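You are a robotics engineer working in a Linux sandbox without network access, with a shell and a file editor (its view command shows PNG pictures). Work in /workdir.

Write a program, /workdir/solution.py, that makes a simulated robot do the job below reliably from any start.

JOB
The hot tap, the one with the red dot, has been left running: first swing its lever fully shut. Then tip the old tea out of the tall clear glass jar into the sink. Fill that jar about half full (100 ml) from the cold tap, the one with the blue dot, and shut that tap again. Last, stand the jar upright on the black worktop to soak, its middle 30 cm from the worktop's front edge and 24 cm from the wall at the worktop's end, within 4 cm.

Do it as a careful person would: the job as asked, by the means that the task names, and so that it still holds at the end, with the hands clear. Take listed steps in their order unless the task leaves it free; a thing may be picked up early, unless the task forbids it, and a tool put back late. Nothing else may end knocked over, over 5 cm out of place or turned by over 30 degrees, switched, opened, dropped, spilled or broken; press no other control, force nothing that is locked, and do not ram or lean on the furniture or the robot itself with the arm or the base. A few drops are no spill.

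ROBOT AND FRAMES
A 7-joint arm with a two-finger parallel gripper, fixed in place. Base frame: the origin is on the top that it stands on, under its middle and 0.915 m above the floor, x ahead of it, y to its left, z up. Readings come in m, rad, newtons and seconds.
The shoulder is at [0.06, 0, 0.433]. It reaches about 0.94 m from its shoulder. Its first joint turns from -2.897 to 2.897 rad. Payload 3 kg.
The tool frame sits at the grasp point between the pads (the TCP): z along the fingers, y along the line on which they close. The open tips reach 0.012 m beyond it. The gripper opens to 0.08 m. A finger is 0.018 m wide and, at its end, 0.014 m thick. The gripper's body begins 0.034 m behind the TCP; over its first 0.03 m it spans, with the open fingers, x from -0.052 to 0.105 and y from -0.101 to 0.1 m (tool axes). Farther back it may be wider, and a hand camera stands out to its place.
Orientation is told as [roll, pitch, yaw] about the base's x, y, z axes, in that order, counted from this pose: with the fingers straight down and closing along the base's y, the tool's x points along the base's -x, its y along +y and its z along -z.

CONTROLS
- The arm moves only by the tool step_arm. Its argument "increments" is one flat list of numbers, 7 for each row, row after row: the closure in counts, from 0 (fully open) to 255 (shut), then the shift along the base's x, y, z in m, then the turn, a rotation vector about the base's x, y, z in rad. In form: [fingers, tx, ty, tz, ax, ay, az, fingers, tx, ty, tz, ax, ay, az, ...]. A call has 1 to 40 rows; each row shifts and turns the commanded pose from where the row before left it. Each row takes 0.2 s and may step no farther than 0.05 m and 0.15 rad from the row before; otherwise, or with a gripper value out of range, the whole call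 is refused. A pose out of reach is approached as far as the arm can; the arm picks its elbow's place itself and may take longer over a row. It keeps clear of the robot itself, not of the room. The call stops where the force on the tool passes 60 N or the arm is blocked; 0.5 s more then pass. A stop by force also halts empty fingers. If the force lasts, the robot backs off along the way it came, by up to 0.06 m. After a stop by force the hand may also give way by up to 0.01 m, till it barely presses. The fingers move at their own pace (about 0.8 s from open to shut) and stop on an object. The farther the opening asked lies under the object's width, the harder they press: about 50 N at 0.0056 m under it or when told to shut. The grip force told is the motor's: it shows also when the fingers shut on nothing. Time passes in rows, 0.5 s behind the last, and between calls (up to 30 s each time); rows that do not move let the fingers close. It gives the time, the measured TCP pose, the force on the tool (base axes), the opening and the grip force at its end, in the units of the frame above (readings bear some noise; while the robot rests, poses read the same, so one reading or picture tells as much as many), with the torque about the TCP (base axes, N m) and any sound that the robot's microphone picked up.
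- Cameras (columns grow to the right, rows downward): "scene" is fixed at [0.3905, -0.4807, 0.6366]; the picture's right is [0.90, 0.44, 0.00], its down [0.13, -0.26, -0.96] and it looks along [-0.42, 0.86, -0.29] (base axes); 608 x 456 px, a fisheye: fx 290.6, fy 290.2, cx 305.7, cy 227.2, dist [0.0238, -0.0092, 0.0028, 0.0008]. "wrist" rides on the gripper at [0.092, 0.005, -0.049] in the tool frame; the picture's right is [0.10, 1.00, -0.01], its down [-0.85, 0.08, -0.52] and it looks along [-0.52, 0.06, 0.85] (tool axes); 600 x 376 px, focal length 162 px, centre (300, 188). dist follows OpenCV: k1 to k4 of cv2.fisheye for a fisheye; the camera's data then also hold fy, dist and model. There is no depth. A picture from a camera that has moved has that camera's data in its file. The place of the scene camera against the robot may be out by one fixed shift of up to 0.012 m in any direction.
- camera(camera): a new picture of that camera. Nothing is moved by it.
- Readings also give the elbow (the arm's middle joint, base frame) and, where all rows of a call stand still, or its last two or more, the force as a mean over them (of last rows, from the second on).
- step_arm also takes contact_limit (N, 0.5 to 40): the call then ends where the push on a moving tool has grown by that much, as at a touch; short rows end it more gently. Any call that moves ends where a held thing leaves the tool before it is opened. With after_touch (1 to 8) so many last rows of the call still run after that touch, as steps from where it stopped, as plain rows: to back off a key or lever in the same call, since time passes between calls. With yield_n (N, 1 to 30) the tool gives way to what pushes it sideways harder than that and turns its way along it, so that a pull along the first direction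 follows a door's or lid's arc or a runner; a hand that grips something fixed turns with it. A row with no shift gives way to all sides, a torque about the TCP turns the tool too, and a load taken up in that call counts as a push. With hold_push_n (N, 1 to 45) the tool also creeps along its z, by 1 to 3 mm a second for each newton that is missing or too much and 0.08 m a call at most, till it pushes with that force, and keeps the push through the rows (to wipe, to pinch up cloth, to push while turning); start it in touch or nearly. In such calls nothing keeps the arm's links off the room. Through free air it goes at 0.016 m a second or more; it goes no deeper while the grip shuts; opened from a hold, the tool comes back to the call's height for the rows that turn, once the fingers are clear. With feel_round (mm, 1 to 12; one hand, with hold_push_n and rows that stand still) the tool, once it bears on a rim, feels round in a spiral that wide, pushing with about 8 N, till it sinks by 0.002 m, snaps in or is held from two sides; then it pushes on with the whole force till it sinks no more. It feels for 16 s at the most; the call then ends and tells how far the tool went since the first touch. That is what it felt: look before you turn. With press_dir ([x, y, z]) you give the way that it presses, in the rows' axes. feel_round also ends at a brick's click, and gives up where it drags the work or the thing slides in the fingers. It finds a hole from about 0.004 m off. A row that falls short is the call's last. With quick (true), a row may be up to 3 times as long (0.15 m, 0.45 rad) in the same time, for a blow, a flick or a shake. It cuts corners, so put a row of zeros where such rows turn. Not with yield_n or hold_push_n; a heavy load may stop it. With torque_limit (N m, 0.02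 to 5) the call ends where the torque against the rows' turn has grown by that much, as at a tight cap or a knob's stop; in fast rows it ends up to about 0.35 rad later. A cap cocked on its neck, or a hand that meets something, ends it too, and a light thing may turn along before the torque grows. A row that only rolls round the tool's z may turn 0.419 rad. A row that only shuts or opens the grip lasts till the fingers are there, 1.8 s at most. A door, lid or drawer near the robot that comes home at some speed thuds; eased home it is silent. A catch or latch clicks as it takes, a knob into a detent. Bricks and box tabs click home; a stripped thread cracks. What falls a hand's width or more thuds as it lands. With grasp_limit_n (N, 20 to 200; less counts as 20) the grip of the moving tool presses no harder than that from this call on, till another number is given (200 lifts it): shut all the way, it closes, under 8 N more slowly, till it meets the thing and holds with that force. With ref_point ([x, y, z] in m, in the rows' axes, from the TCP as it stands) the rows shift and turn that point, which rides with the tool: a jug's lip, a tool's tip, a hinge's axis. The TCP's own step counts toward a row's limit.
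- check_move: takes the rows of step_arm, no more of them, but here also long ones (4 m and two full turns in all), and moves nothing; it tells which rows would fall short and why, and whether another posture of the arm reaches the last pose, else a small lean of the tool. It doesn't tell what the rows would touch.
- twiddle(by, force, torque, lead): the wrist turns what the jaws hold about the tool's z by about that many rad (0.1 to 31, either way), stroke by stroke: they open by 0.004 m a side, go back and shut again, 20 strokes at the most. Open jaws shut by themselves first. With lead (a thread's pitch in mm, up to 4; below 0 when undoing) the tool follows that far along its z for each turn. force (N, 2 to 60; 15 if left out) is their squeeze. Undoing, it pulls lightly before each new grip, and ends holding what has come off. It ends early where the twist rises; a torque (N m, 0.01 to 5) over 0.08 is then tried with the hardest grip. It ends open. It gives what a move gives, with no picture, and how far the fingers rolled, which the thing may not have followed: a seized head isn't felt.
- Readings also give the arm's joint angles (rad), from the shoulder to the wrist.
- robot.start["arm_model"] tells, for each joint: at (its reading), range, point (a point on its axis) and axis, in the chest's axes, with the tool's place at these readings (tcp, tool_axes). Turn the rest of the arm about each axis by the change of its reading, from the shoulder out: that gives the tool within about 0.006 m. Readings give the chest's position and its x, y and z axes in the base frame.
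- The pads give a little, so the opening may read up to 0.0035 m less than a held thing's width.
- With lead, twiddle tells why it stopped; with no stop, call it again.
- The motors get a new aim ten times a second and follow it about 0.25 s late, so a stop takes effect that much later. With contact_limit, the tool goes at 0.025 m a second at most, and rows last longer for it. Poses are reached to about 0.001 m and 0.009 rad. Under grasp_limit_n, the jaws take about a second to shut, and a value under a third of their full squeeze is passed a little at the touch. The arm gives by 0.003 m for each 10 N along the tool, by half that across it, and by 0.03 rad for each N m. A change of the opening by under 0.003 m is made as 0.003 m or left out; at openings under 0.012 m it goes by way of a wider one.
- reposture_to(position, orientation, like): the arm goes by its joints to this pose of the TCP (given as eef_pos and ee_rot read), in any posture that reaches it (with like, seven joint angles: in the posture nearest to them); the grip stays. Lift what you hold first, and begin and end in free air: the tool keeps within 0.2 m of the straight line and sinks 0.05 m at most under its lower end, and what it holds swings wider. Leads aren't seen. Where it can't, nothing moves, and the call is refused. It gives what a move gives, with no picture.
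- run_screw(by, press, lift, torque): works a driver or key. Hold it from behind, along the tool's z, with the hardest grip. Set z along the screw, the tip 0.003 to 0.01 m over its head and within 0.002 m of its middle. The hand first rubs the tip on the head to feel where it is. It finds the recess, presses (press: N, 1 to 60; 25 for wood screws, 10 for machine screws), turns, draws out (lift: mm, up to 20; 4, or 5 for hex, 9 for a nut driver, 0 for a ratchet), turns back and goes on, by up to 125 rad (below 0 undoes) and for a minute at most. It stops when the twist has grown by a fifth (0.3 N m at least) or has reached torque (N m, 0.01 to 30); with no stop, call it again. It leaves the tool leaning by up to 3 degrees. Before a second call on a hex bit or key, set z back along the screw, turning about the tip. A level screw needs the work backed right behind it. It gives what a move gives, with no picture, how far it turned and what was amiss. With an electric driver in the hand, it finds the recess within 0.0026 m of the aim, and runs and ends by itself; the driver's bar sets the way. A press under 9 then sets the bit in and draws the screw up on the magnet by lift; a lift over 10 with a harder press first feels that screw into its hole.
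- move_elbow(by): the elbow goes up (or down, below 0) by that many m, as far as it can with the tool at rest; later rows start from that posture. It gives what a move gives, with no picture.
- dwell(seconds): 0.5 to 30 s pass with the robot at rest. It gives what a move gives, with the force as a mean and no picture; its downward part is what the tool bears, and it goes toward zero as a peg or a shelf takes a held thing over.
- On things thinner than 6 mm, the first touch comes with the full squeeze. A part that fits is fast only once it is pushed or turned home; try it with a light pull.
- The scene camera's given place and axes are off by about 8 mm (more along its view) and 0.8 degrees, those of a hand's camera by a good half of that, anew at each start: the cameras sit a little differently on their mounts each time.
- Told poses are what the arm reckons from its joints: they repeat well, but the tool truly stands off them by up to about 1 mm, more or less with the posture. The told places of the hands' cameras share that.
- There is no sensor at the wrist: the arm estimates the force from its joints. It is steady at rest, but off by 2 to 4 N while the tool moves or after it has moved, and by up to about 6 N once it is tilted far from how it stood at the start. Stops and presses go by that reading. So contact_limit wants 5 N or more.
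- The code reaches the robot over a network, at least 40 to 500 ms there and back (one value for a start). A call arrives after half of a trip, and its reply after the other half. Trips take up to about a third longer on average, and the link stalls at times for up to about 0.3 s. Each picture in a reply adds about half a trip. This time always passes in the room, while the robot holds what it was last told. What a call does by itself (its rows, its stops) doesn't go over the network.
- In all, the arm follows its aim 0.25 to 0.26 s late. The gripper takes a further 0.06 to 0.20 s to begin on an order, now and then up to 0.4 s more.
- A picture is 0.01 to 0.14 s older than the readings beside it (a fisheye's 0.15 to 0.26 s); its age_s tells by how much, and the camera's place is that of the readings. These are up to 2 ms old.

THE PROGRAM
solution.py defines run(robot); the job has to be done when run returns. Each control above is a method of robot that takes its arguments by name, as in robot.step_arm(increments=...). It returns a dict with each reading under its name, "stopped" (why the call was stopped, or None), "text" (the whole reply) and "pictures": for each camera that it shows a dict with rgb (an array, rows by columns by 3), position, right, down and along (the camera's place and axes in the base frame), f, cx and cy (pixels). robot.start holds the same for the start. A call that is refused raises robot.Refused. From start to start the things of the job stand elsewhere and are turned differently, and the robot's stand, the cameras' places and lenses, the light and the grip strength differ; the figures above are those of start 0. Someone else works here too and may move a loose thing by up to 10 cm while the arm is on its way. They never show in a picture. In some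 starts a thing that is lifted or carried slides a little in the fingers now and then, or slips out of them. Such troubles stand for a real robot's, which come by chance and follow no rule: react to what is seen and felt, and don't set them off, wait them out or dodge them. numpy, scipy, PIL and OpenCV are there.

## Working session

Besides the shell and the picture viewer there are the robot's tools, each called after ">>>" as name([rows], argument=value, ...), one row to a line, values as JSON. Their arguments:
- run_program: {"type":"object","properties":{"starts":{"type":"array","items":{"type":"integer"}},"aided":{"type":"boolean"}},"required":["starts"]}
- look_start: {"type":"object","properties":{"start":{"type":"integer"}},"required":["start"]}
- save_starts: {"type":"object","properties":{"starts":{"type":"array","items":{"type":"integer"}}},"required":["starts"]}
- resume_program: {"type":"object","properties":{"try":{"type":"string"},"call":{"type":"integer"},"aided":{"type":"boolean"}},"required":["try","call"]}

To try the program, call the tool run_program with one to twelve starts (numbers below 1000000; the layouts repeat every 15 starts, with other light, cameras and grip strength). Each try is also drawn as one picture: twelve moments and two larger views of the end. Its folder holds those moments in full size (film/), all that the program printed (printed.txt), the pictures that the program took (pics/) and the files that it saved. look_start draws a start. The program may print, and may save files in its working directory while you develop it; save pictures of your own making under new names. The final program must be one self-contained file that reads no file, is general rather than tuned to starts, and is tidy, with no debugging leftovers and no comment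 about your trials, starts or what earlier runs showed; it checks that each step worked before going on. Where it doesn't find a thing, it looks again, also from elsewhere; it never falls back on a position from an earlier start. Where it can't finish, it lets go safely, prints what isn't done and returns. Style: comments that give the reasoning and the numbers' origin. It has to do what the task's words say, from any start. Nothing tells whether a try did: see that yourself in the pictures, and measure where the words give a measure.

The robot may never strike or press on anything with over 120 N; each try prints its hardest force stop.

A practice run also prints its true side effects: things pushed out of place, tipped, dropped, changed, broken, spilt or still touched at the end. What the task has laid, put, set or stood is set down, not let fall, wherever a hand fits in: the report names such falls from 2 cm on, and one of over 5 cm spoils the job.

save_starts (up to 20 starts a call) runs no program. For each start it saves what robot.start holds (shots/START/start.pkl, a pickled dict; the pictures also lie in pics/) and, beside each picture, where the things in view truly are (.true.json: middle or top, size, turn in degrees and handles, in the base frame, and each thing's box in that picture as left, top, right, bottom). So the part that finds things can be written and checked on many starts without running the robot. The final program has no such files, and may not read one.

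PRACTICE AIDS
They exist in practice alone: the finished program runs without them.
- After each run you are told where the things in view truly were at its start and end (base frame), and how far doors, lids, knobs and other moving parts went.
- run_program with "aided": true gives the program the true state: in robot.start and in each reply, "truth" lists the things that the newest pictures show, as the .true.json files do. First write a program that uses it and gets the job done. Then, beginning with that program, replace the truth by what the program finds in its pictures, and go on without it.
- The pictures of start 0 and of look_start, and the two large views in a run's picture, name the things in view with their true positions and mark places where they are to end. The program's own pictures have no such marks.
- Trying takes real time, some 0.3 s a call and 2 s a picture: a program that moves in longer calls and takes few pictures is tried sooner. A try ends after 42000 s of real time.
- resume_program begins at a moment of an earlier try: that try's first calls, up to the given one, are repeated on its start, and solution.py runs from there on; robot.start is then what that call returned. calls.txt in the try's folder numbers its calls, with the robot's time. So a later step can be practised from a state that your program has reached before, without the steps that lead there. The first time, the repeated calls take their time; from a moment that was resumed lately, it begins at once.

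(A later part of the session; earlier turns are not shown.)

```bash
cd /workdir && cat dev/main.py | sed -n 420,970p
```

```text
                break
        return self.reply["stopped"]

    def _follow(self, poses, pace, **options):
        stopped = self._step(self._rows(poses, pace), **options)
        if self.closure == SHUT and (self.reply["finger_gap"] < JAR_RADIUS or "left" in str(stopped)):
            raise JarLost("the jar slipped out of the fingers")
        return stopped

    def move(self, *poses, pace=FAST):
        """Goes through the poses, each a position and tool axes, and checks that it arrived."""
        stopped = self._follow(poses, pace)
        if stopped or np.linalg.norm(self.tcp - poses[-1][0]) > 0.015:
            raise Trouble(f"the arm did not get where it was sent ({stopped or 'out of reach'})")

    def feel(self, *poses, newtons, pace=2 * SLOW):
        """Goes through the poses slowly; True if a touch of that force ended the move."""
        return bool(self._follow(poses, pace, contact_limit=newtons))

    def reaches(self, *poses):
        """Whether the arm could follow those poses; nothing moves."""
        return "would fall short" not in self.robot.check_move(increments=np.ravel(self._rows(poses, 0.1)).tolist())

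    def grip(self, closure):
        """Sets the fingers, allowing them the 0.8 s that they need, and returns their gap."""
        self.closure = closure
        self._step([[closure] + [0.0] * 6] * 5)
        return self.reply["finger_gap"]

    def weigh(self, seconds):
        """Rests that long; returns the time and the mean downward force on the tool."""
        self.reply = self.robot.dwell(seconds=seconds)
        return self.reply["clock"], -self.reply["mean force"][2]

    def shoot(self):
        return self.robot.camera(camera="wrist")["pictures"]["wrist"], self.reply

    def view(self, shot):
        """A shot, placed by what is known by now of the counter's axes and the camera's seat."""
        picture, reply = shot
        axes = self.counter.T @ np.column_stack([picture["right"], picture["down"], picture["along"]])
        position = self.counter.T @ picture["position"] + axes @ self.seat[:3]
        return View(picture, position, axes @ turn(self.seat[3:]), *self._pose(reply), reply["finger_gap"])

    def look(self):
        return self.view(self.shoot())


# -------------------------------------------------------------------------------- the taps

class Taps:
    """Finds and works both taps. Their dots are the landmarks for all else at the sink."""

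    def __init__(self, arm):
        self.arm = arm
        self.dots = None
        self.angles = [None, None]
        self.running = [True, False]

    def outlet(self, tap):
        return self.dots[tap] + OUTLET

    def _aloft(self, position):
        return at_height(position, max(position[2], self.dots[:, 2].max() + TRAVEL_HEIGHT))

    def rise(self):
        self.arm.move((self._aloft(self.arm.tcp), self.arm.tool))

    def fly(self, position, tool):
        """Takes the empty hand up, across above the taps and all glassware, and down."""
        self.arm.move((self._aloft(self.arm.tcp), self.arm.tool), (self._aloft(position), tool), (position, tool))

    def hover(self):
        """Goes to between the taps. Straight over the nearer one the elbow would fold too far."""
        self.fly(self._aloft(self.dots.mean(axis=0) - 0.1 * BACK), hand(90, LEVER_LEAN))

    def find(self):
        """Finds the counter's direction, then the dots, from one lookout after another."""
        arm = self.arm
        shots = [(arm.reply["pictures"]["wrist"], arm.reply)]
        # The robot faces along the counter or out into the room, never the window, which
        # settles the quarter turn.
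        yaw = (room_heading([arm.view(shots[0])]) + 22) % 90 - 22
        arm.counter = turn(np.radians(yaw) * UP)
        # The lookouts are at half the arm's reach and higher than anything on a counter.
        lookouts = np.array([(0.37, 0.05, 0.28), (0.52, 0.05, 0.28), (0.42, -0.05, 0.33),
                             (0.60, -0.05, 0.33), (0.45, 0.13, 0.33), (0.30, 0.13, 0.33)])
        # The hand turns only once it is there: on the way the last joint could run out of range.
        arm.move((lookouts[0], arm.tool))
        for lookout in lookouts:
            arm.move((lookout, hand(90, LEVER_LEAN)))
            shots.append(arm.shoot())
            error = (room_heading([arm.view(shot) for shot in shots]) + 45) % 90 - 45
            arm.counter = arm.counter @ turn(np.radians(error) * UP)
            if len(shots) > 2:
                dots = find_dots(arm.view(shots[-2]), arm.view(shots[-1]))
                if dots is not None and self.inspect(dots, shots[-2:]):
                    return
        raise Trouble("the taps' dots were not found")

    def inspect(self, dots, earlier_shots=()):
        """Fixes dots, lever angles and the camera's seat from close by; False if they don't fit.

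        The seat shows only when the hand turns between pictures, so it turns about two axes.
        """
        arm, shots = self.arm, list(earlier_shots)
        for offset, yaw, lean in (((0.0, -0.12, 0.09), 90, 68), ((0.0, -0.11, 0.08), 55, 45),
                                  ((0.07, -0.08, 0.06), 90, 45), ((0.02, -0.07, 0.09), 130, 30),
                                  ((-0.05, -0.10, 0.06), 110, 45)):
            arm.move((dots.mean(axis=0) + offset, hand(yaw, lean)))
            shots.append(arm.shoot())
        dots, seat, miss = adjust_dots([arm.view(shot) for shot in shots], dots)
        if miss > 1.0:
            return False
        self.dots, arm.seat = dots, arm.seat + seat
        views = [arm.view(shot) for shot in shots]
        self.angles = [lever_angle(views, dot) for dot in dots]
        return True

    def _at_lever(self, tap, angle, aside=0.0, above=0.0):
        """The pose astride the lever at that angle, moved aside towards opening, or up."""
        position = (self.dots[tap] + LEVER_REACH * heading(angle - 90) + aside * heading(angle)
                    + (above - LEVER_DROP) * UP)
        return position, hand(90 + min(angle, 50), LEVER_LEAN)     # the wrist turns no farther

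    def _straddle(self, tap):
        """Lowers a finger on either side of the lever; if one lands on something, backs off."""
        self.arm.closure = STRADDLE
        self.hover()
        over = self._at_lever(tap, self.angles[tap], above=0.04)
        self.arm.move(over)
        if self.arm.feel(self._at_lever(tap, self.angles[tap]), newtons=10):
            self.arm.move(over, (self.dots.mean(axis=0) + (0, -0.1, 0.05), over[1]), pace=STEADY)
            return False
        return True

    def _sweep(self, tap, start, end):
        """Poses in which the trailing pad pushes the lever along; unclamped, it can't bind."""
        aside = np.sign(end - start) * STRADDLE_PLAY
        return [self._at_lever(tap, angle, aside) for angle in np.linspace(start, end, int(abs(end - start) / 3) + 2)]

    def _leave_and_watch(self, tap):
        """Draws the hand off the lever's end and looks from over the bowl whether water runs."""
        position, tool = self._at_lever(tap, self.angles[tap])
        self.arm.move((position, tool), pace=2 * SLOW)
        self.arm.move((position + 0.04 * heading(self.angles[tap] - 90) + 0.02 * UP, tool), pace=STEADY)
        self.arm.closure = OPEN
        yaw = 115 if tap == HOT else 65     # from the side, so that the spout hides nothing
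        self.arm.move((self.outlet(tap) - 0.11 * heading(yaw) + 0.05 * UP, hand(yaw, 70)))
        return water_runs(self.arm.look(), self.outlet(tap))

    def _look_again(self):
        self.arm.closure = OPEN
        self.hover()
        self.inspect(self.dots)

    def shut(self, tap):
        """Swings the lever until its stop is felt, and checks that the water has stopped."""
        for newtons in (10, 20, 35):    # a stiff lever can pass for the stop
            if self._straddle(tap):
                self.arm.move(*self._sweep(tap, max(self.angles[tap], 5) + 4, 4), pace=2 * SLOW)
                felt = self.arm.feel(*self._sweep(tap, 4, -10), newtons=newtons, pace=SLOW / 2)
                lever = self.arm.tcp + STRADDLE_PLAY * self.arm.tool[:, 1]
                self.angles[tap] = max(bearing(lever - self.dots[tap]) + 90, 0)
                if not self._leave_and_watch(tap) and felt and self.angles[tap] < 2:
                    self.running[tap] = False
                    return
            self._look_again()
        raise Trouble("the lever would not go to its stop")

    def open(self, tap):
        """Opens the tap a little, and a little more if no water shows."""
        for extra in (0, 5, 10):
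            if self._straddle(tap):
                self.running[tap] = True
                target = max(FILL_ANGLE + extra, self.angles[tap])
                self.arm.move(*self._sweep(tap, self.angles[tap] - 4, target), pace=SLOW)
                self.angles[tap] = target
                if self._leave_and_watch(tap):
                    return
            self._look_again()
        raise Trouble("no water came from the tap")


# ----------------------------------------------------------------------------- the worktop

class Worktop:
    """The black top between the sink and the end wall, as seen from above."""

    # Offsets from the blue dot, with yaw and lean. The first three, well apart and turned
    # differently, give the edges' places; the fingers hide another patch in each.
    LOOKOUTS = (((0.27, -0.18, 0.09), 25, 55), ((0.10, -0.24, 0.09), 35, 78), ((0.10, -0.43, 0.09), 15, 78),
                ((0.28, -0.40, 0.09), 50, 70), ((0.05, -0.33, 0.07), 20, 80), ((0.20, -0.30, 0.07), 25, 80))

    def __init__(self, arm, taps):
        self.arm, self.taps = arm, taps
        self.views = []
        x, y, _ = taps.dots[COLD]
        self.begin = x + 0.17   # the sink's steel top ends that far past the cold tap
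        for view in self.tour():
            self.views.append(view)
            if len(self.views) >= 3 and self._measure(y):
                break
        else:
            raise Trouble("the worktop's front edge or the end wall was not found")
        self.goal = np.array([self.wall - FROM_END_WALL, self.front + FROM_FRONT_EDGE, self.top])
        # Near the sink, well in from the edge, and far from the things at the back and the wall.
        self.parking = np.array([self.begin + 0.07, self.front + 0.14, self.top])
        self.low = np.array([self.begin, self.front, self.top])
        self.high = np.array([self.wall, y + 0.08, self.top])

    def tour(self):
        for offset, yaw, lean in self.LOOKOUTS:
            self.taps.fly(self.taps.dots[COLD] + offset, hand(yaw, lean))
            yield self.arm.look()

    def _measure(self, tap_y):
        """Finds the front edge against the floor, and the wall above the black upstand."""
        # The robot stands on this same top, so it lies within a few centimetres of z = 0.
        front = find_dark_edge(self.views, (self.begin + np.linspace(0.03, 0.28, 26))[:, None] * ALONG, -BACK,
                               lattice((0, tap_y - 0.7, -0.04), (0, tap_y - 0.25, 0.03), 0.002))
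        wall = find_dark_edge(self.views, (tap_y + np.linspace(-0.28, 0.05, 26))[:, None] * BACK, ALONG,
                              lattice((self.begin + 0.15, 0, 0.01), (self.begin + 0.7, 0, 0.12), 0.002))
        if front is None or wall is None:
            return False
        self.wall, self.front, self.top = wall[0], front[1], front[2]
        return True

    def obstacles(self, mouth):
        """Points that the hand must keep off beside the jar: coloured cups and the cold tap."""
        points = np.concatenate([lattice(self.low - 0.1 * ALONG + z * UP, self.high + z * UP, 0.01)
                                 for z in (0.05, 0.11)])     # the heights of the gripper's body
        clutter = find_clutter(self.views, points[level_length(points - mouth) > 1.5 * JAR_RADIUS])
        spout = np.linspace(self.taps.dots[COLD], self.taps.outlet(COLD) - 0.015 * BACK, 8) + 0.02 * ALONG
        return np.concatenate([clutter, spout])


# --------------------------------------------------------------------------------- the jar

class Jar:
    """Finds, takes, carries and sets down the jar, looking at it again at every stage."""

    # Stops on the way in, as distances behind and above the grasp. At the second and third the
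    # fingertips are still 2 cm short of the glass; at the last the palm is 1 cm from it.
    STATIONS = ((0.07, 0.145), (0.065, 0.075), (0.06, 0.015), (0.008, 0.0))

    def __init__(self, arm, taps, worktop):
        self.arm, self.taps, self.worktop = arm, taps, worktop
        self.mouth = None       # where it was last seen
        self.hold = None        # while it is held: the mouth in the tool's frame ...
        self.first_hold = None  # ... the same when the fingers shut ...
        self.standing = None    # ... and the mouth's height as it stood
        self.search(worktop.views)
        self.obstacles = worktop.obstacles(self.mouth)

    def search(self, views):
        """Looks over the whole worktop, first in the views at hand and then from the lookouts."""
        trials = lattice(self.worktop.low, self.worktop.high, 0.003) + JAR_HEIGHT * UP
        for source in (reversed(views), self.worktop.tour()):
            for view in source:
                self.mouth = find_mouth(view, jar_match, trials, 0.003, 0.6)
                if self.mouth is not None:
                    return
        raise Trouble("no upright jar is to be seen on the worktop")

    def _spot(self, between_fingers):
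        """Looks whether the jar is still about where it was, and notes its exact place."""
        match, span, step = (rim_match, 0.012, 0.0015) if between_fingers else (jar_match, 0.015, 0.003)
        mouth = find_mouth(self.arm.look(), match, lattice(self.mouth - span, self.mouth + span, step), step, 0.55)
        if mouth is not None:
            self.mouth = mouth
        return mouth is not None

    def _beside(self, yaw, behind, above):
        return self.mouth - behind * heading(yaw) + (above - GRIP_DEPTH) * UP, hand(yaw, JAR_LEAN)

    def _choose_yaw(self, place):
        """The hand's direction for the jar at that place: within reach and clear of obstacles."""
        # A level hand in line with the arm would need the wrist bent backwards; turned some 30
        # degrees to the window, it bends sideways and the forearm stays off the taps.
        easy = bearing(place) + 30
        yaws = easy + np.arange(-30.0, 51.0, 5.0)
        offsets = self.obstacles - place
        ahead, aside = heading(yaws) @ offsets.T, np.abs(heading(yaws + 90) @ offsets.T)
        # Seen from above, body and wrist sweep a strip 0.2 m wide from 0.03 to 0.3 m behind the jar.
        clearance = np.hypot(np.maximum(np.abs(ahead + 0.165) - 0.135, 0), np.maximum(aside - 0.1, 0)).min(axis=1)
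        grasp = at_height(place, self.worktop.top + JAR_HEIGHT - GRIP_DEPTH)
        for index in np.lexsort((np.abs(yaws - easy), -np.minimum(clearance, 0.02))):
            tool = hand(yaws[index], JAR_LEAN)
            if self.arm.reaches((grasp + 0.1 * UP, tool), (grasp, tool)):
                return yaws[index]
        raise Trouble("the jar's place is out of the arm's reach")

    def _close_in(self, yaw):
        """Brings the open fingers round the jar; False if it has moved or something is in the way."""
        for station in self.STATIONS:
            if station is self.STATIONS[0]:
                self.taps.fly(*self._beside(yaw, *station))
            elif self.arm.feel(self._beside(yaw, *station), newtons=10):
                return False
            if not self._spot(between_fingers=station is self.STATIONS[-1]):
                return False
        # With the pads on the jar's axis the palm all but touches it and keeps it from swinging.
        return not self.arm.feel(self._beside(yaw, 0, 0), newtons=10)

    def _lift(self):
        """Grips and lifts; True if the jar came along without sliding."""
        if abs(self.arm.grip(SHUT) - 2 * JAR_RADIUS) > 0.007:    # the pads give 3.5 mm, sizes vary
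            self.arm.grip(OPEN)
            return False
        self.standing = self.mouth[2]
        # The fingers centre the jar on the line between them.
        self.hold = self.first_hold = (self.mouth - self.arm.tcp) @ self.arm.tool * [1, 0, 1]
        self.arm.move((self.arm.tcp + CARRY_HEIGHT * UP, self.arm.tool), pace=STEADY / 2)
        if self.is_firm():
            return True
        self.lower()
        return False

    def take(self):
        for _ in range(6):
            if self._close_in(self._choose_yaw(self.mouth)) and self._lift():
                return
            self.find_again()
        raise Trouble("the jar could not be taken firmly")

    def let_go(self):
        self.hold = None
        if self.arm.closure == SHUT:
            self.arm.grip(OPEN)

    def find_again(self):
        """Lifts the open hand straight up, where nothing can be in its way, and searches anew."""
        self.let_go()
        self.taps.rise()
        self.search([self.arm.look()])

    def check_hold(self):
        """Sees how the jar sits in the fingers now; returns the view."""
        view, tcp = self.arm.look(), self.arm.tcp
        # The mouth stays midway between the pads, and can sink until they are at the rim. The rim
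        # is fainter against steel, but the fingers' gap vouches for the jar being there.
        trials = lattice((-0.002, 0, -0.012), (GRIP_DEPTH + 0.003, 0, 0.009), 0.001)
        mouth = find_mouth(view, rim_match, tcp + trials @ self.arm.tool.T, 0.001, 0.25)
        if mouth is not None:
            self.hold = (mouth - tcp) @ self.arm.tool
        self.mouth = tcp + self.arm.tool @ self.hold
        return view

    def _has_slid(self):
        return np.linalg.norm(self.hold - self.first_hold) > SLIDE_LIMIT

    def is_firm(self):
        self.check_hold()
        return not self._has_slid()

    def pose(self, mouth, yaw):
        """The hand's pose that puts the mouth there, as the jar sits now."""
        tool = hand(yaw, JAR_LEAN)
        return mouth - tool @ self.hold, tool

    def carry(self, place, yaw=None):
        """Takes the jar to over that place, with its foot at carrying height all the way."""
        level = self.standing + CARRY_HEIGHT
        there = self.pose(at_height(place, level), self._choose_yaw(place) if yaw is None else yaw)
        self.arm.move((at_height(self.arm.tcp, there[0][2]), self.arm.tool), there, pace=STEADY)

    def _straighten(self):
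        """A jar that has slid may have swung between the pads; the hand leans to make up for it."""
        view, tool = self.check_hold(), self.arm.tool
        yaw = bearing(tool[:, 2])
        swing = jar_swing(view, self.mouth, yaw) if self._has_slid() else 0.0
        if abs(swing) > 10:     # a third of the tilt at which it would topple
            clear = self.arm.tcp + (self.standing + CARRY_HEIGHT / 2 - self.mouth[2]) * UP
            self.arm.move((clear, tool), (clear, hand(yaw, JAR_LEAN - swing)), pace=STEADY / 2)

    def lower(self):
        """Lowers the jar until the worktop bears it, lets go and draws the fingers back."""
        self._straighten()
        arm, tool = self.arm, self.arm.tool
        down = at_height(arm.tcp, self.standing - (tool @ self.hold)[2])
        for newtons in (6, 9, 12):      # the force reading drifts by up to 4 N in a move
            if arm.feel((down - 0.01 * UP, tool), newtons=newtons, pace=SLOW) and arm.tcp[2] < down[2] + 0.008:
                break
        else:
            raise Trouble("the worktop was not felt under the jar")
        self.mouth = arm.tcp + tool @ self.hold
        self.let_go()
        # The jar may settle off centre, so the fingers are centred on it before they draw back.
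        self._spot(between_fingers=True)
        back = -heading(bearing(tool[:, 2]))
        centred = arm.tcp + tool[:, 1] * (tool[:, 1] @ (self.mouth - arm.tcp))
        arm.move((centred + 0.005 * back, tool), (centred + 0.05 * back + 0.015 * UP, tool), pace=STEADY / 2)

    def put(self, place):
        self.carry(place)
        self.lower()


# --------------------------------------------------------------------------------- the job

class Job:
    SINK_YAW = 62.0     # the wrist stays over the bowl, and the gripper's body off both spouts

    def __init__(self, robot):
        self.arm = Arm(robot)
        self.taps = Taps(self.arm)
        self.worktop = self.jar = None
        self.emptied = False
        self.water = 0.0

    def shut_hot_tap(self):
        self.taps.find()
        self.taps.shut(HOT)

    def empty_jar(self):
        self.worktop = Worktop(self.arm, self.taps)
        self.jar = Jar(self.arm, self.taps, self.worktop)
        self._handle_jar(lambda: self._at_sink(self._pour), lambda: self.emptied)

    def fill_jar(self):
        self.taps.open(COLD)
        self._handle_jar(lambda: self._at_sink(self._fill), lambda: self.water > 0.85 * WATER_ML)

    def shut_cold_tap(self):
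        self.taps.shut(COLD)

    def stand_jar(self):
        goal = self.worktop.goal
        self._handle_jar(lambda: self.jar.put(goal), lambda: level_length(self.jar.mouth - goal) < PLACE_TOLERANCE)
        self.taps.fly(at_height(self._in_bowl(), self.arm.tcp[2] + 0.03), hand(30, JAR_LEAN))

    def _handle_jar(self, errand, done):
        """Takes the jar on the errand until that is done and the jar is seen standing again."""
        for _ in range(5):
            try:
                self.jar.take()
                errand()
            except JarLost as lost:
                print(f"Looking again: {lost}.")
            self.jar.find_again()
            if done():
                return
        raise Trouble("five goes with the jar did not do it")

    def _in_bowl(self):
        """The mouth's place over the bowl, a hand's width in front of the spouts.

        At the height of a standing jar its rim shows against the bowl's dark wall.
        """
        return at_height(self.taps.outlet(COLD) + (-0.035, -0.10, 0), self.jar.standing)

    def _at_sink(self, work):
        """Carries the jar to the bowl, does the work if it still sits firmly, and parks it."""
        jar, parking = self.jar, self.worktop.parking
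        if level_length(jar.mouth - parking) > 0.03:    # from there the way passes in front of the taps
            jar.carry(parking)
            if not jar.is_firm():
                jar.lower()
                return
        jar.carry(self._in_bowl(), self.SINK_YAW)
        self.arm.move(jar.pose(self._in_bowl(), self.SINK_YAW), pace=STEADY)
        if jar.is_firm():
            work()
        jar.put(parking)

    def _pour(self):
        """Rolls the mouth down towards the middle of the bowl and sees that the tea has gone."""
        position, upright = self.arm.tcp, self.arm.tool
        for roll in (-125, -145):   # well past level, so that the jar's shoulder drains too
            self.arm.move((position, hand(self.SINK_YAW, JAR_LEAN, roll)), pace=STEADY)
            time.sleep(3)
            self.arm.move((position, upright), pace=1.5 * STEADY)
            if not holds_tea(self.jar.check_hold(), self.jar.mouth):
                self.emptied = True
                return

    def _fill(self):
        """Slides the mouth into the stream, 2 cm under the outlet, and out again in good time."""
        arm, jar = self.arm, self.jar
        under = self.taps.outlet(COLD) - 0.02 * UP
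        beside = under - 2 * JAR_RADIUS * heading(self.SINK_YAW)
        arm.move(jar.pose(beside, self.SINK_YAW), pace=STEADY)
        if jar.is_firm():
            arm.move(jar.pose(under, self.SINK_YAW), pace=STEADY)
            self.water += self._catch(WATER_ML - self.water)
            arm.move(jar.pose(beside, self.SINK_YAW), pace=STEADY)
        arm.move(jar.pose(self._in_bowl(), self.SINK_YAW), pace=STEADY)
        jar.check_hold()

    def _catch(self, wanted):
        """Stays in the stream for the wanted millilitres; returns how many it will have been.

        The force reading jumps with every move but is steady at rest. So it is its rise that
        is measured: that gives the flow, and flow times time in the stream gives the amount.
        """
        arrived = self.arm.reply["clock"]
        loads = [self.arm.weigh(1.0)]
        while True:
            loads.append(self.arm.weigh(1.0))
            times, weights = np.transpose(loads)
            flow = max(theilslopes(weights, times)[0] / NEWTONS_PER_ML, 0.01)
            cycle = (times[-1] - arrived) / len(times)      # the second weighed, and the link's delay
            # The rim crosses the stream 0.6 s before the move in ends and 0.6 s after the move
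            # out begins, and that order is under way for one delay.
            spent = times[-1] - arrived + 1.2 + (cycle - 1.0)
            if flow < 2 and len(loads) >= 4:    # next to nothing: the stream misses the mouth
                return flow * spent
            if wanted / flow - spent < cycle:
                time.sleep(max(wanted / flow - spent, 0))
                return max(wanted, flow * spent)

    def _free_hand(self):
        if self.jar is not None and self.jar.hold is not None:
            self.jar.put(self.worktop.parking)

    def _shut_taps(self):
        for tap in (COLD, HOT):
            if self.taps.dots is not None and self.taps.running[tap]:
                self.taps.shut(tap)

    def _withdraw(self):
        if self.jar is not None:
            self.jar.let_go()
        if self.taps.dots is not None:
            self.taps.rise()

    def make_safe(self):
        """After a failure: sets the jar down, stops the water and takes the hand away."""
        for measure in (self._free_hand, self._withdraw, self._shut_taps, self._withdraw):
            try:
                measure()
            except (Trouble, self.arm.robot.Refused) as trouble:
                print(f"While clearing up: {trouble}.")


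def run(robot):
    job = Job(robot)
    steps = [("shut the hot tap", job.shut_hot_tap),
             ("tip the tea out", job.empty_jar),
             ("fill the jar", job.fill_jar),
             ("shut the cold tap", job.shut_cold_tap),
             ("stand the jar in its place", job.stand_jar)]
    for number, (_, step) in enumerate(steps):
        try:
            step()
        except (Trouble, robot.Refused) as trouble:
            print(f"Stopped: {trouble}. Not done: {', '.join(name for name, _ in steps[number:])}.")
            job.make_safe()
            return
    print(f"Done: both taps are shut, and the jar stands in its place with about {job.water:.0f} ml.")
```

```bash
cd /workdir && cat dev/hook.py; cd dev && python ev.py 011
```

```text
# ---- development logging
import functools, pickle, json, traceback, time
np.set_printoptions(precision=4, suppress=True, linewidth=220)
_J=[None]; _log=open('dev.txt','w'); _shots=[]
def _say(*a):
    print('%.1f'%_J[0].arm.reply['clock'] if _J[0] else '',*a,file=_log,flush=True)
def _short(x): return [a for a in x if isinstance(a,(int,float,str,bool,np.floating)) or (isinstance(a,np.ndarray) and a.size<7)]
def _wrap(o,n,pre=False):
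    f=o[n] if isinstance(o,dict) else getattr(o,n)
    def g(*a,**k):
        if pre: _say('>',n,*_short(a))
        r=f(*a,**k)
        if not pre: _say(n,'->',r if not(isinstance(r,np.ndarray) and r.size>12) else r.shape)
        return r
    if isinstance(o,dict): o[n]=g
    else: setattr(o,n,g)
for n in 'find_dots adjust_dots lever_angle water_runs find_dark_edge find_clutter holds_tea jar_swing'.split(): _wrap(globals(),n)
for n in '_choose_yaw _close_in _lift is_firm'.split(): _wrap(Jar,n)
for n in 'take put lower search'.split(): _wrap(Jar,n,True)
for n in 'shut open inspect'.split(): _wrap(Taps,n,True)
for n in 'grip weigh reaches'.split(): _wrap(Arm,n)
_fm=find_mouth
def find_mouth(view,match,trials,step,least):
    t=time.process_time(); m=_fm(view,match,trials,step,-9); q=match(view,m[None],.001)[0]; a=_J[0].arm
    _say('mouth',match.__name__,m,'q %.2f'%q,'hand',np.round(1000*(m-a.tcp)@a.tool,1),'pic',len(_shots),'cpu %.1f'%(time.process_time()-t))
    return m if q>=least else None
_st=Arm._step
def _step(s,rows,**k):
    r=_st(s,rows,**k); o=s.reply
    ex={x:o[x] for x in o if x not in('stopped','text','clock','eef_pos','ee_rot','contact_force','torque','finger_gap','finger_force','joint angles','elbow',"joints allow a turn about the tool's z of",'chest position','chest axes','truth','pictures','taken','mean force')}
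    _say('  step',len(rows),k or '',s.tcp,'F',o['contact_force'],'gap',o['finger_gap'],o['finger_force'],'q',o['joint angles'],'STOP '+r[:60] if r else '','EXTRA %s'%ex if ex else '')
    return r
Arm._step=_step
_sh=Arm.shoot
def _shoot(s):
    r=_sh(s); _shots.append({k:s.reply[k] for k in('eef_pos','ee_rot','finger_gap','clock')}|{'tag':[f.name for f in traceback.extract_stack()[-6:-1]]}); return r
Arm.shoot=_shoot
_ji=Job.__init__
def _init(s,r): _ji(s,r); _J[0]=s
Job.__init__=_init
_run=run
def run(robot):
    try: _run(robot)
    finally:
        j=_J[0]; w=j.worktop
        pickle.dump(dict(shots=_shots,counter=j.arm.counter,seat=j.arm.seat,dots=j.taps.dots,water=j.water,goal=w and w.goal,mouth=j.jar and j.jar.mouth,obst=j.jar and j.jar.obstacles),open('dev.pkl','wb'))
        if 0: _say(robot.check_move(increments=[0,0,0,.02,0,0,0])); _say(robot.check_move(increments=[0,0,0,.02,0,0,0,0,.6,0,0,0,0,0]))
011_start120 ml 100 level 49.0/49.5 mm flow 5.8 miss 0.12 lev 41 0 qj 0.73 qr 0.69 F 10 moved 0 slid 0 tea 0 t 225.9   OK about 100 ml.
011_start121 ml 100 level 48.0/47.0 mm flow 7.9 miss 0.12 lev 39 -1 qj 0.72 qr 0.67 F 6 moved 0 slid 0 tea 0 t 231.5   OK about 100 ml.
011_start122 ml 100 level 47.5/46.5 mm flow 6.7 miss 0.12 lev 41 1 qj 0.56 qr 0.67 F 7 moved 0 slid 0 tea 0 t 270.4   OK about 100 ml.
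011_start123 ml 100 level 46.0/44.0 mm flow 7.4 miss 0.10 lev 40 -1 qj 0.84 qr 0.66 F 7 moved 0 slid 1 3.0 0.0 tea 0 t 299.5   OK about 100 ml.
011_start124 ml 100 level 48.5/47.0 mm flow 7.3 miss 0.16 lev 41 0 qj 0.70 qr 0.50 F 9 moved 0 slid 0 tea 0 t 273.2   OK about 100 ml.
011_start125 ml 100 level 46.5/46.5 mm flow 7.6 miss 0.10 lev 40 -1 qj 0.83 qr 0.62 F 8 moved 0 slid 0 -2.0 tea 0 t 302.2   Looking again: the jar slipped out of the fingers.
OK about 100 ml.
011_start126 ml 100 level 46.5/45.0 mm flow 6.2 miss 0.12 lev 41 0 qj 0.75 qr 0.59 F 8 moved 0 slid 1 2.0 tea 0 t 263.1   OK about 100 ml.
011_start127 ml 100 level 49.0/49.5 mm flow 5.9 miss 0.14 lev 40 2 qj 0.70 qr 0.66 F 9 moved 0 slid 0 tea 0 t 249.8   OK about 100 ml.
011_start128 ml 100 level 49.0/48.0 mm flow 7.3 miss 0.11 lev 40 -1 qj 0.84 qr 0.67 F 10 moved 0 slid 0 tea 0 t 245.9   OK about 100 ml.
011_start129 ml 100 level 51.5/51.5 mm flow 6.5 miss 0.10 lev 40 -2 qj 0.65 qr 0.72 F 10 moved 0 slid 0 tea 0 t 227.7   OK about 100 ml.
011_start131 ml 100 level 44.5/43.0 mm flow 6.3 miss 0.15 lev 41 -1 qj 0.78 qr 0.58 F 8 moved 0 slid 0 tea 0 t 219.0   OK about 100 ml.
011_start132 ml 100 level 48.0/47.0 mm flow 6.5 miss 0.13 lev 39 -1 qj 0.77 qr 0.70 F 5 moved 0 slid 0 tea 0 t 246.3   OK about 100 ml.
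```

View /workdir/dev/a.png

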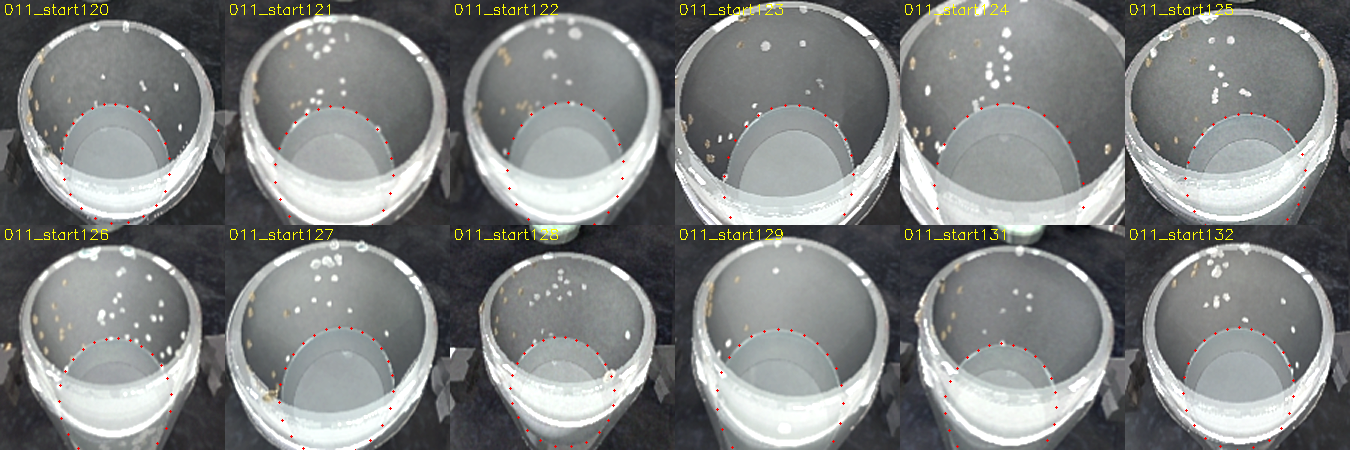

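```bash
cd /workdir && ls runs/011_start125; grep -n -B14 -A22 "STOP.*left" runs/011_start125/dev.txt | sed 's/ q \[[^]]*\]//' | cut -c1-220; grep -n "swing" -B8 -A8 runs/011_start125/dev.txt | sed 's/ q \[[^]]*\]//' | cut -c1-200
```

```text
calls.txt
dev.pkl
dev.txt
film
film.png
pics
printed.txt
solution.py
95-152.8   step 15 {'contact_limit': 10} [ 0.6968 -0.098   0.1343] F [-0.1, -0.2, 1.5] gap 0.08 0.2  
96-152.8 mouth jar_match [ 0.7522 -0.0738  0.1059] q 0.89 hand [-17.7   1.2  64.4] pic 25 cpu 0.0
97-156.6   step 11 {'contact_limit': 10} [ 0.6976 -0.0995  0.0807] F [-0.2, 0.2, 1.6] gap 0.08 0.0  
98-156.6 mouth jar_match [ 0.7522 -0.0738  0.1047] q 0.90 hand [34.3 -0.5 55.2] pic 26 cpu 0.0
99-160.3   step 11 {'contact_limit': 10} [ 0.7444 -0.0776  0.0648] F [1.0, 1.7, 1.6] gap 0.08 0.0  
100-160.3 mouth rim_match [ 0.7541 -0.0737  0.104 ] q 0.97 hand [40.4  0.3  3.6] pic 27 cpu 0.0
101-162.5   step 3 {'contact_limit': 10} [ 0.7539 -0.074   0.0635] F [1.7, 1.8, 1.1] gap 0.08 0.0  
102-162.5 _close_in -> True
103-164.8   step 5  [ 0.754  -0.0739  0.0633] F [1.7, 1.6, 1.0] gap 0.0586 44.2  
104-164.8 grip -> 0.0586
105-166.5   step 4  [ 0.7533 -0.0739  0.0932] F [1.1, 0.0, -1.5] gap 0.0586 44.1  
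106-166.5 mouth rim_match [ 0.7539 -0.074   0.1337] q 0.78 hand [39.9  0.4 -6.7] pic 28 cpu 0.0
107-166.5 is_firm -> True
108-166.5 _lift -> True
109:169.3   step 16  [ 0.6647 -0.0397  0.0936] F [1.2, 2.6, -0.7] gap 0.0 0.0 STOP stopped in row 6: the held thing left the tool; the commande EXTRA {'stopped in row 6': 'the held thing left the tool; the commanded pose
110-172.0   step 5  [ 0.6645 -0.0392  0.0938] F [1.2, 2.7, -0.9] gap 0.08 0.0  
111-172.0 grip -> 0.08
112-173.6   step 4  [ 0.664  -0.0396  0.2139] F [0.9, 2.1, 1.7] gap 0.08 0.1  
113-173.6 > search
114-173.6 mouth jar_match [ 0.7156 -0.0312  0.1001] q 0.90 hand [-103.8   23.9   65.9] pic 29 cpu 0.3
115-173.6 > take
116-173.6 reaches -> True
117-173.6 _choose_yaw -> 27.501387220412106
118-176.6   step 4  [ 0.6543 -0.0638  0.2059] F [1.0, -0.4, 1.0] gap 0.08 0.0  
119-176.6 mouth jar_match [ 0.7164 -0.0305  0.1001] q 0.90 hand [-91.7  -1.1  87.9] pic 30 cpu 0.0
120-181.1   step 15 {'contact_limit': 10} [ 0.659  -0.0605  0.135 ] F [0.8, 1.4, -1.2] gap 0.08 0.2  
121-181.1 mouth jar_match [ 0.7159 -0.0305  0.1013] q 0.88 hand [-22.3  -0.1  69.1] pic 31 cpu 0.0
122-185.1   step 12 {'contact_limit': 10} [ 0.6626 -0.0587  0.0762] F [1.5, 1.7, -0.1] gap 0.08 0.0  
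123-185.1 mouth jar_match [ 0.7126 -0.033   0.105 ] q 0.84 hand [38.2  0.5 50.3] pic 32 cpu 0.0
124-188.7   step 10 {'contact_limit': 10} [ 0.7052 -0.0367  0.0652] F [1.0, -0.2, -1.2] gap 0.08 0.1  
125-188.7 mouth rim_match [ 0.7147 -0.0322  0.1035] q 0.98 hand [39.6  0.4  3.7] pic 33 cpu 0.0
126-190.9   step 3 {'contact_limit': 10} [ 0.7153 -0.0329  0.0635] F [1.0, 0.9, -1.3] gap 0.08 0.0  
127-190.9 _close_in -> True
128-193.2   step 5  [ 0.7152 -0.0328  0.0635] F [1.3, 1.2, -0.9] gap 0.0594 44.0  
129-193.2 grip -> 0.0594
130-194.9   step 4  [ 0.7148 -0.0322  0.0931] F [-0.7, 2.2, -1.0] gap 0.0594 43.8  
131-194.9 mouth rim_match [ 0.7143 -0.0332  0.1337] q 0.73 hand [39.9  0.5 -7.6] pic 34 cpu 0.0
153-223.2   step 4  [0.4808 0.0326 0.0714] F [1.0, 2.5, -1.8] gap 0.0596 44.3  
154-223.2 mouth rim_match [0.4793 0.0304 0.1037] q 0.67 hand [31.4 -0.2 -8.2] pic 38 cpu 0.0
155-223.2 > put [ 0.7556 -0.073  -0.018 ]
156-223.2 reaches -> True
157-223.2 _choose_yaw -> 24.479869799599193
158-228.5   step 17  [ 0.7586 -0.0725  0.1014] F [-0.7, 2.2, -2.5] gap 0.0593 43.7  
159-228.5 > lower
160-228.5 mouth rim_match [ 0.7595 -0.0727  0.129 ] q 0.71 hand [27.3  0.5 -4. ] pic 39 cpu 0.0
161:228.5 jar_swing -> -2.0
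162-232.5   step 15 {'contact_limit': 6} [ 0.7602 -0.0719  0.0776] F [3.6, 1.3, -1.2] gap 0.0593 43.8 STOP stopped in row 13: the force on the tool changed by as much  EXTRA {'stopped in row 13': "the
163-234.8   step 5  [ 0.7592 -0.0722  0.0775] F [1.2, 1.8, -0.2] gap 0.08 0.1  
164-234.8 grip -> 0.08
165-234.8 mouth rim_match [ 0.7592 -0.073   0.104 ] q 0.91 hand [26.1  0.8 -4.7] pic 40 cpu 0.0
166-237.6   step 6  [ 0.7138 -0.0931  0.0923] F [0.8, 1.9, 1.8] gap 0.08 0.0  
167-239.3   step 4  [ 0.714  -0.093   0.2148] F [1.2, 0.4, -1.3] gap 0.08 0.0  
168-239.3 > search
169-239.3 mouth jar_match [ 0.7606 -0.0714  0.1006] q 0.88 hand [-103.3   -0.2   70.8] pic 41 cpu 0.2
```

View /workdir/runs/011_start125/film.png

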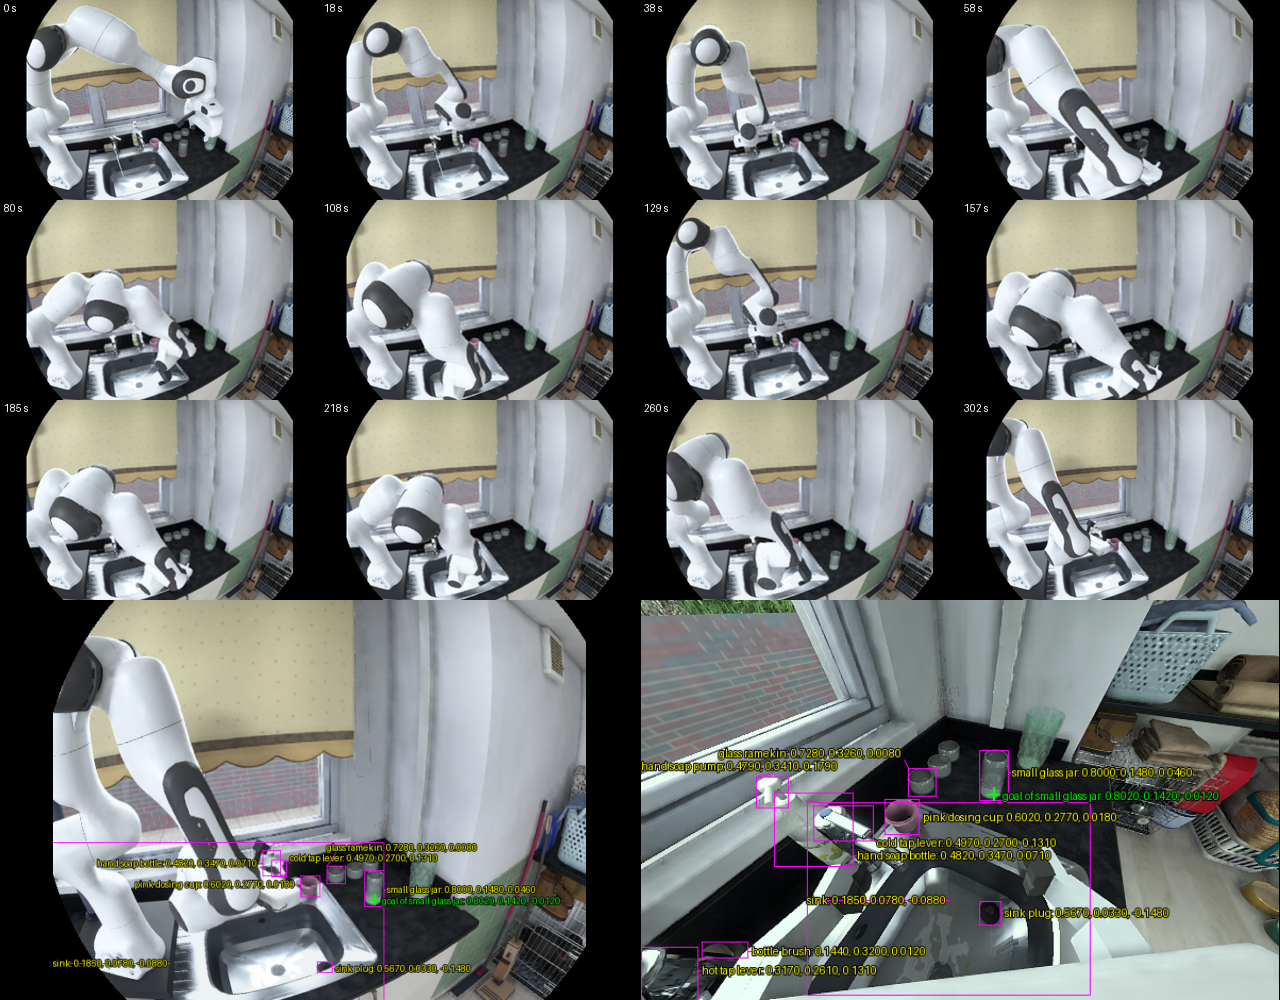

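```bash
cd /workdir; cat runs/011_start125/printed.txt; cmp <(cat dev/main.py dev/hook.py) solution.py && echo same
```

```text
Looking again: the jar slipped out of the fingers.
Done: both taps are shut, and the jar stands in its place with about 100 ml.
same
```

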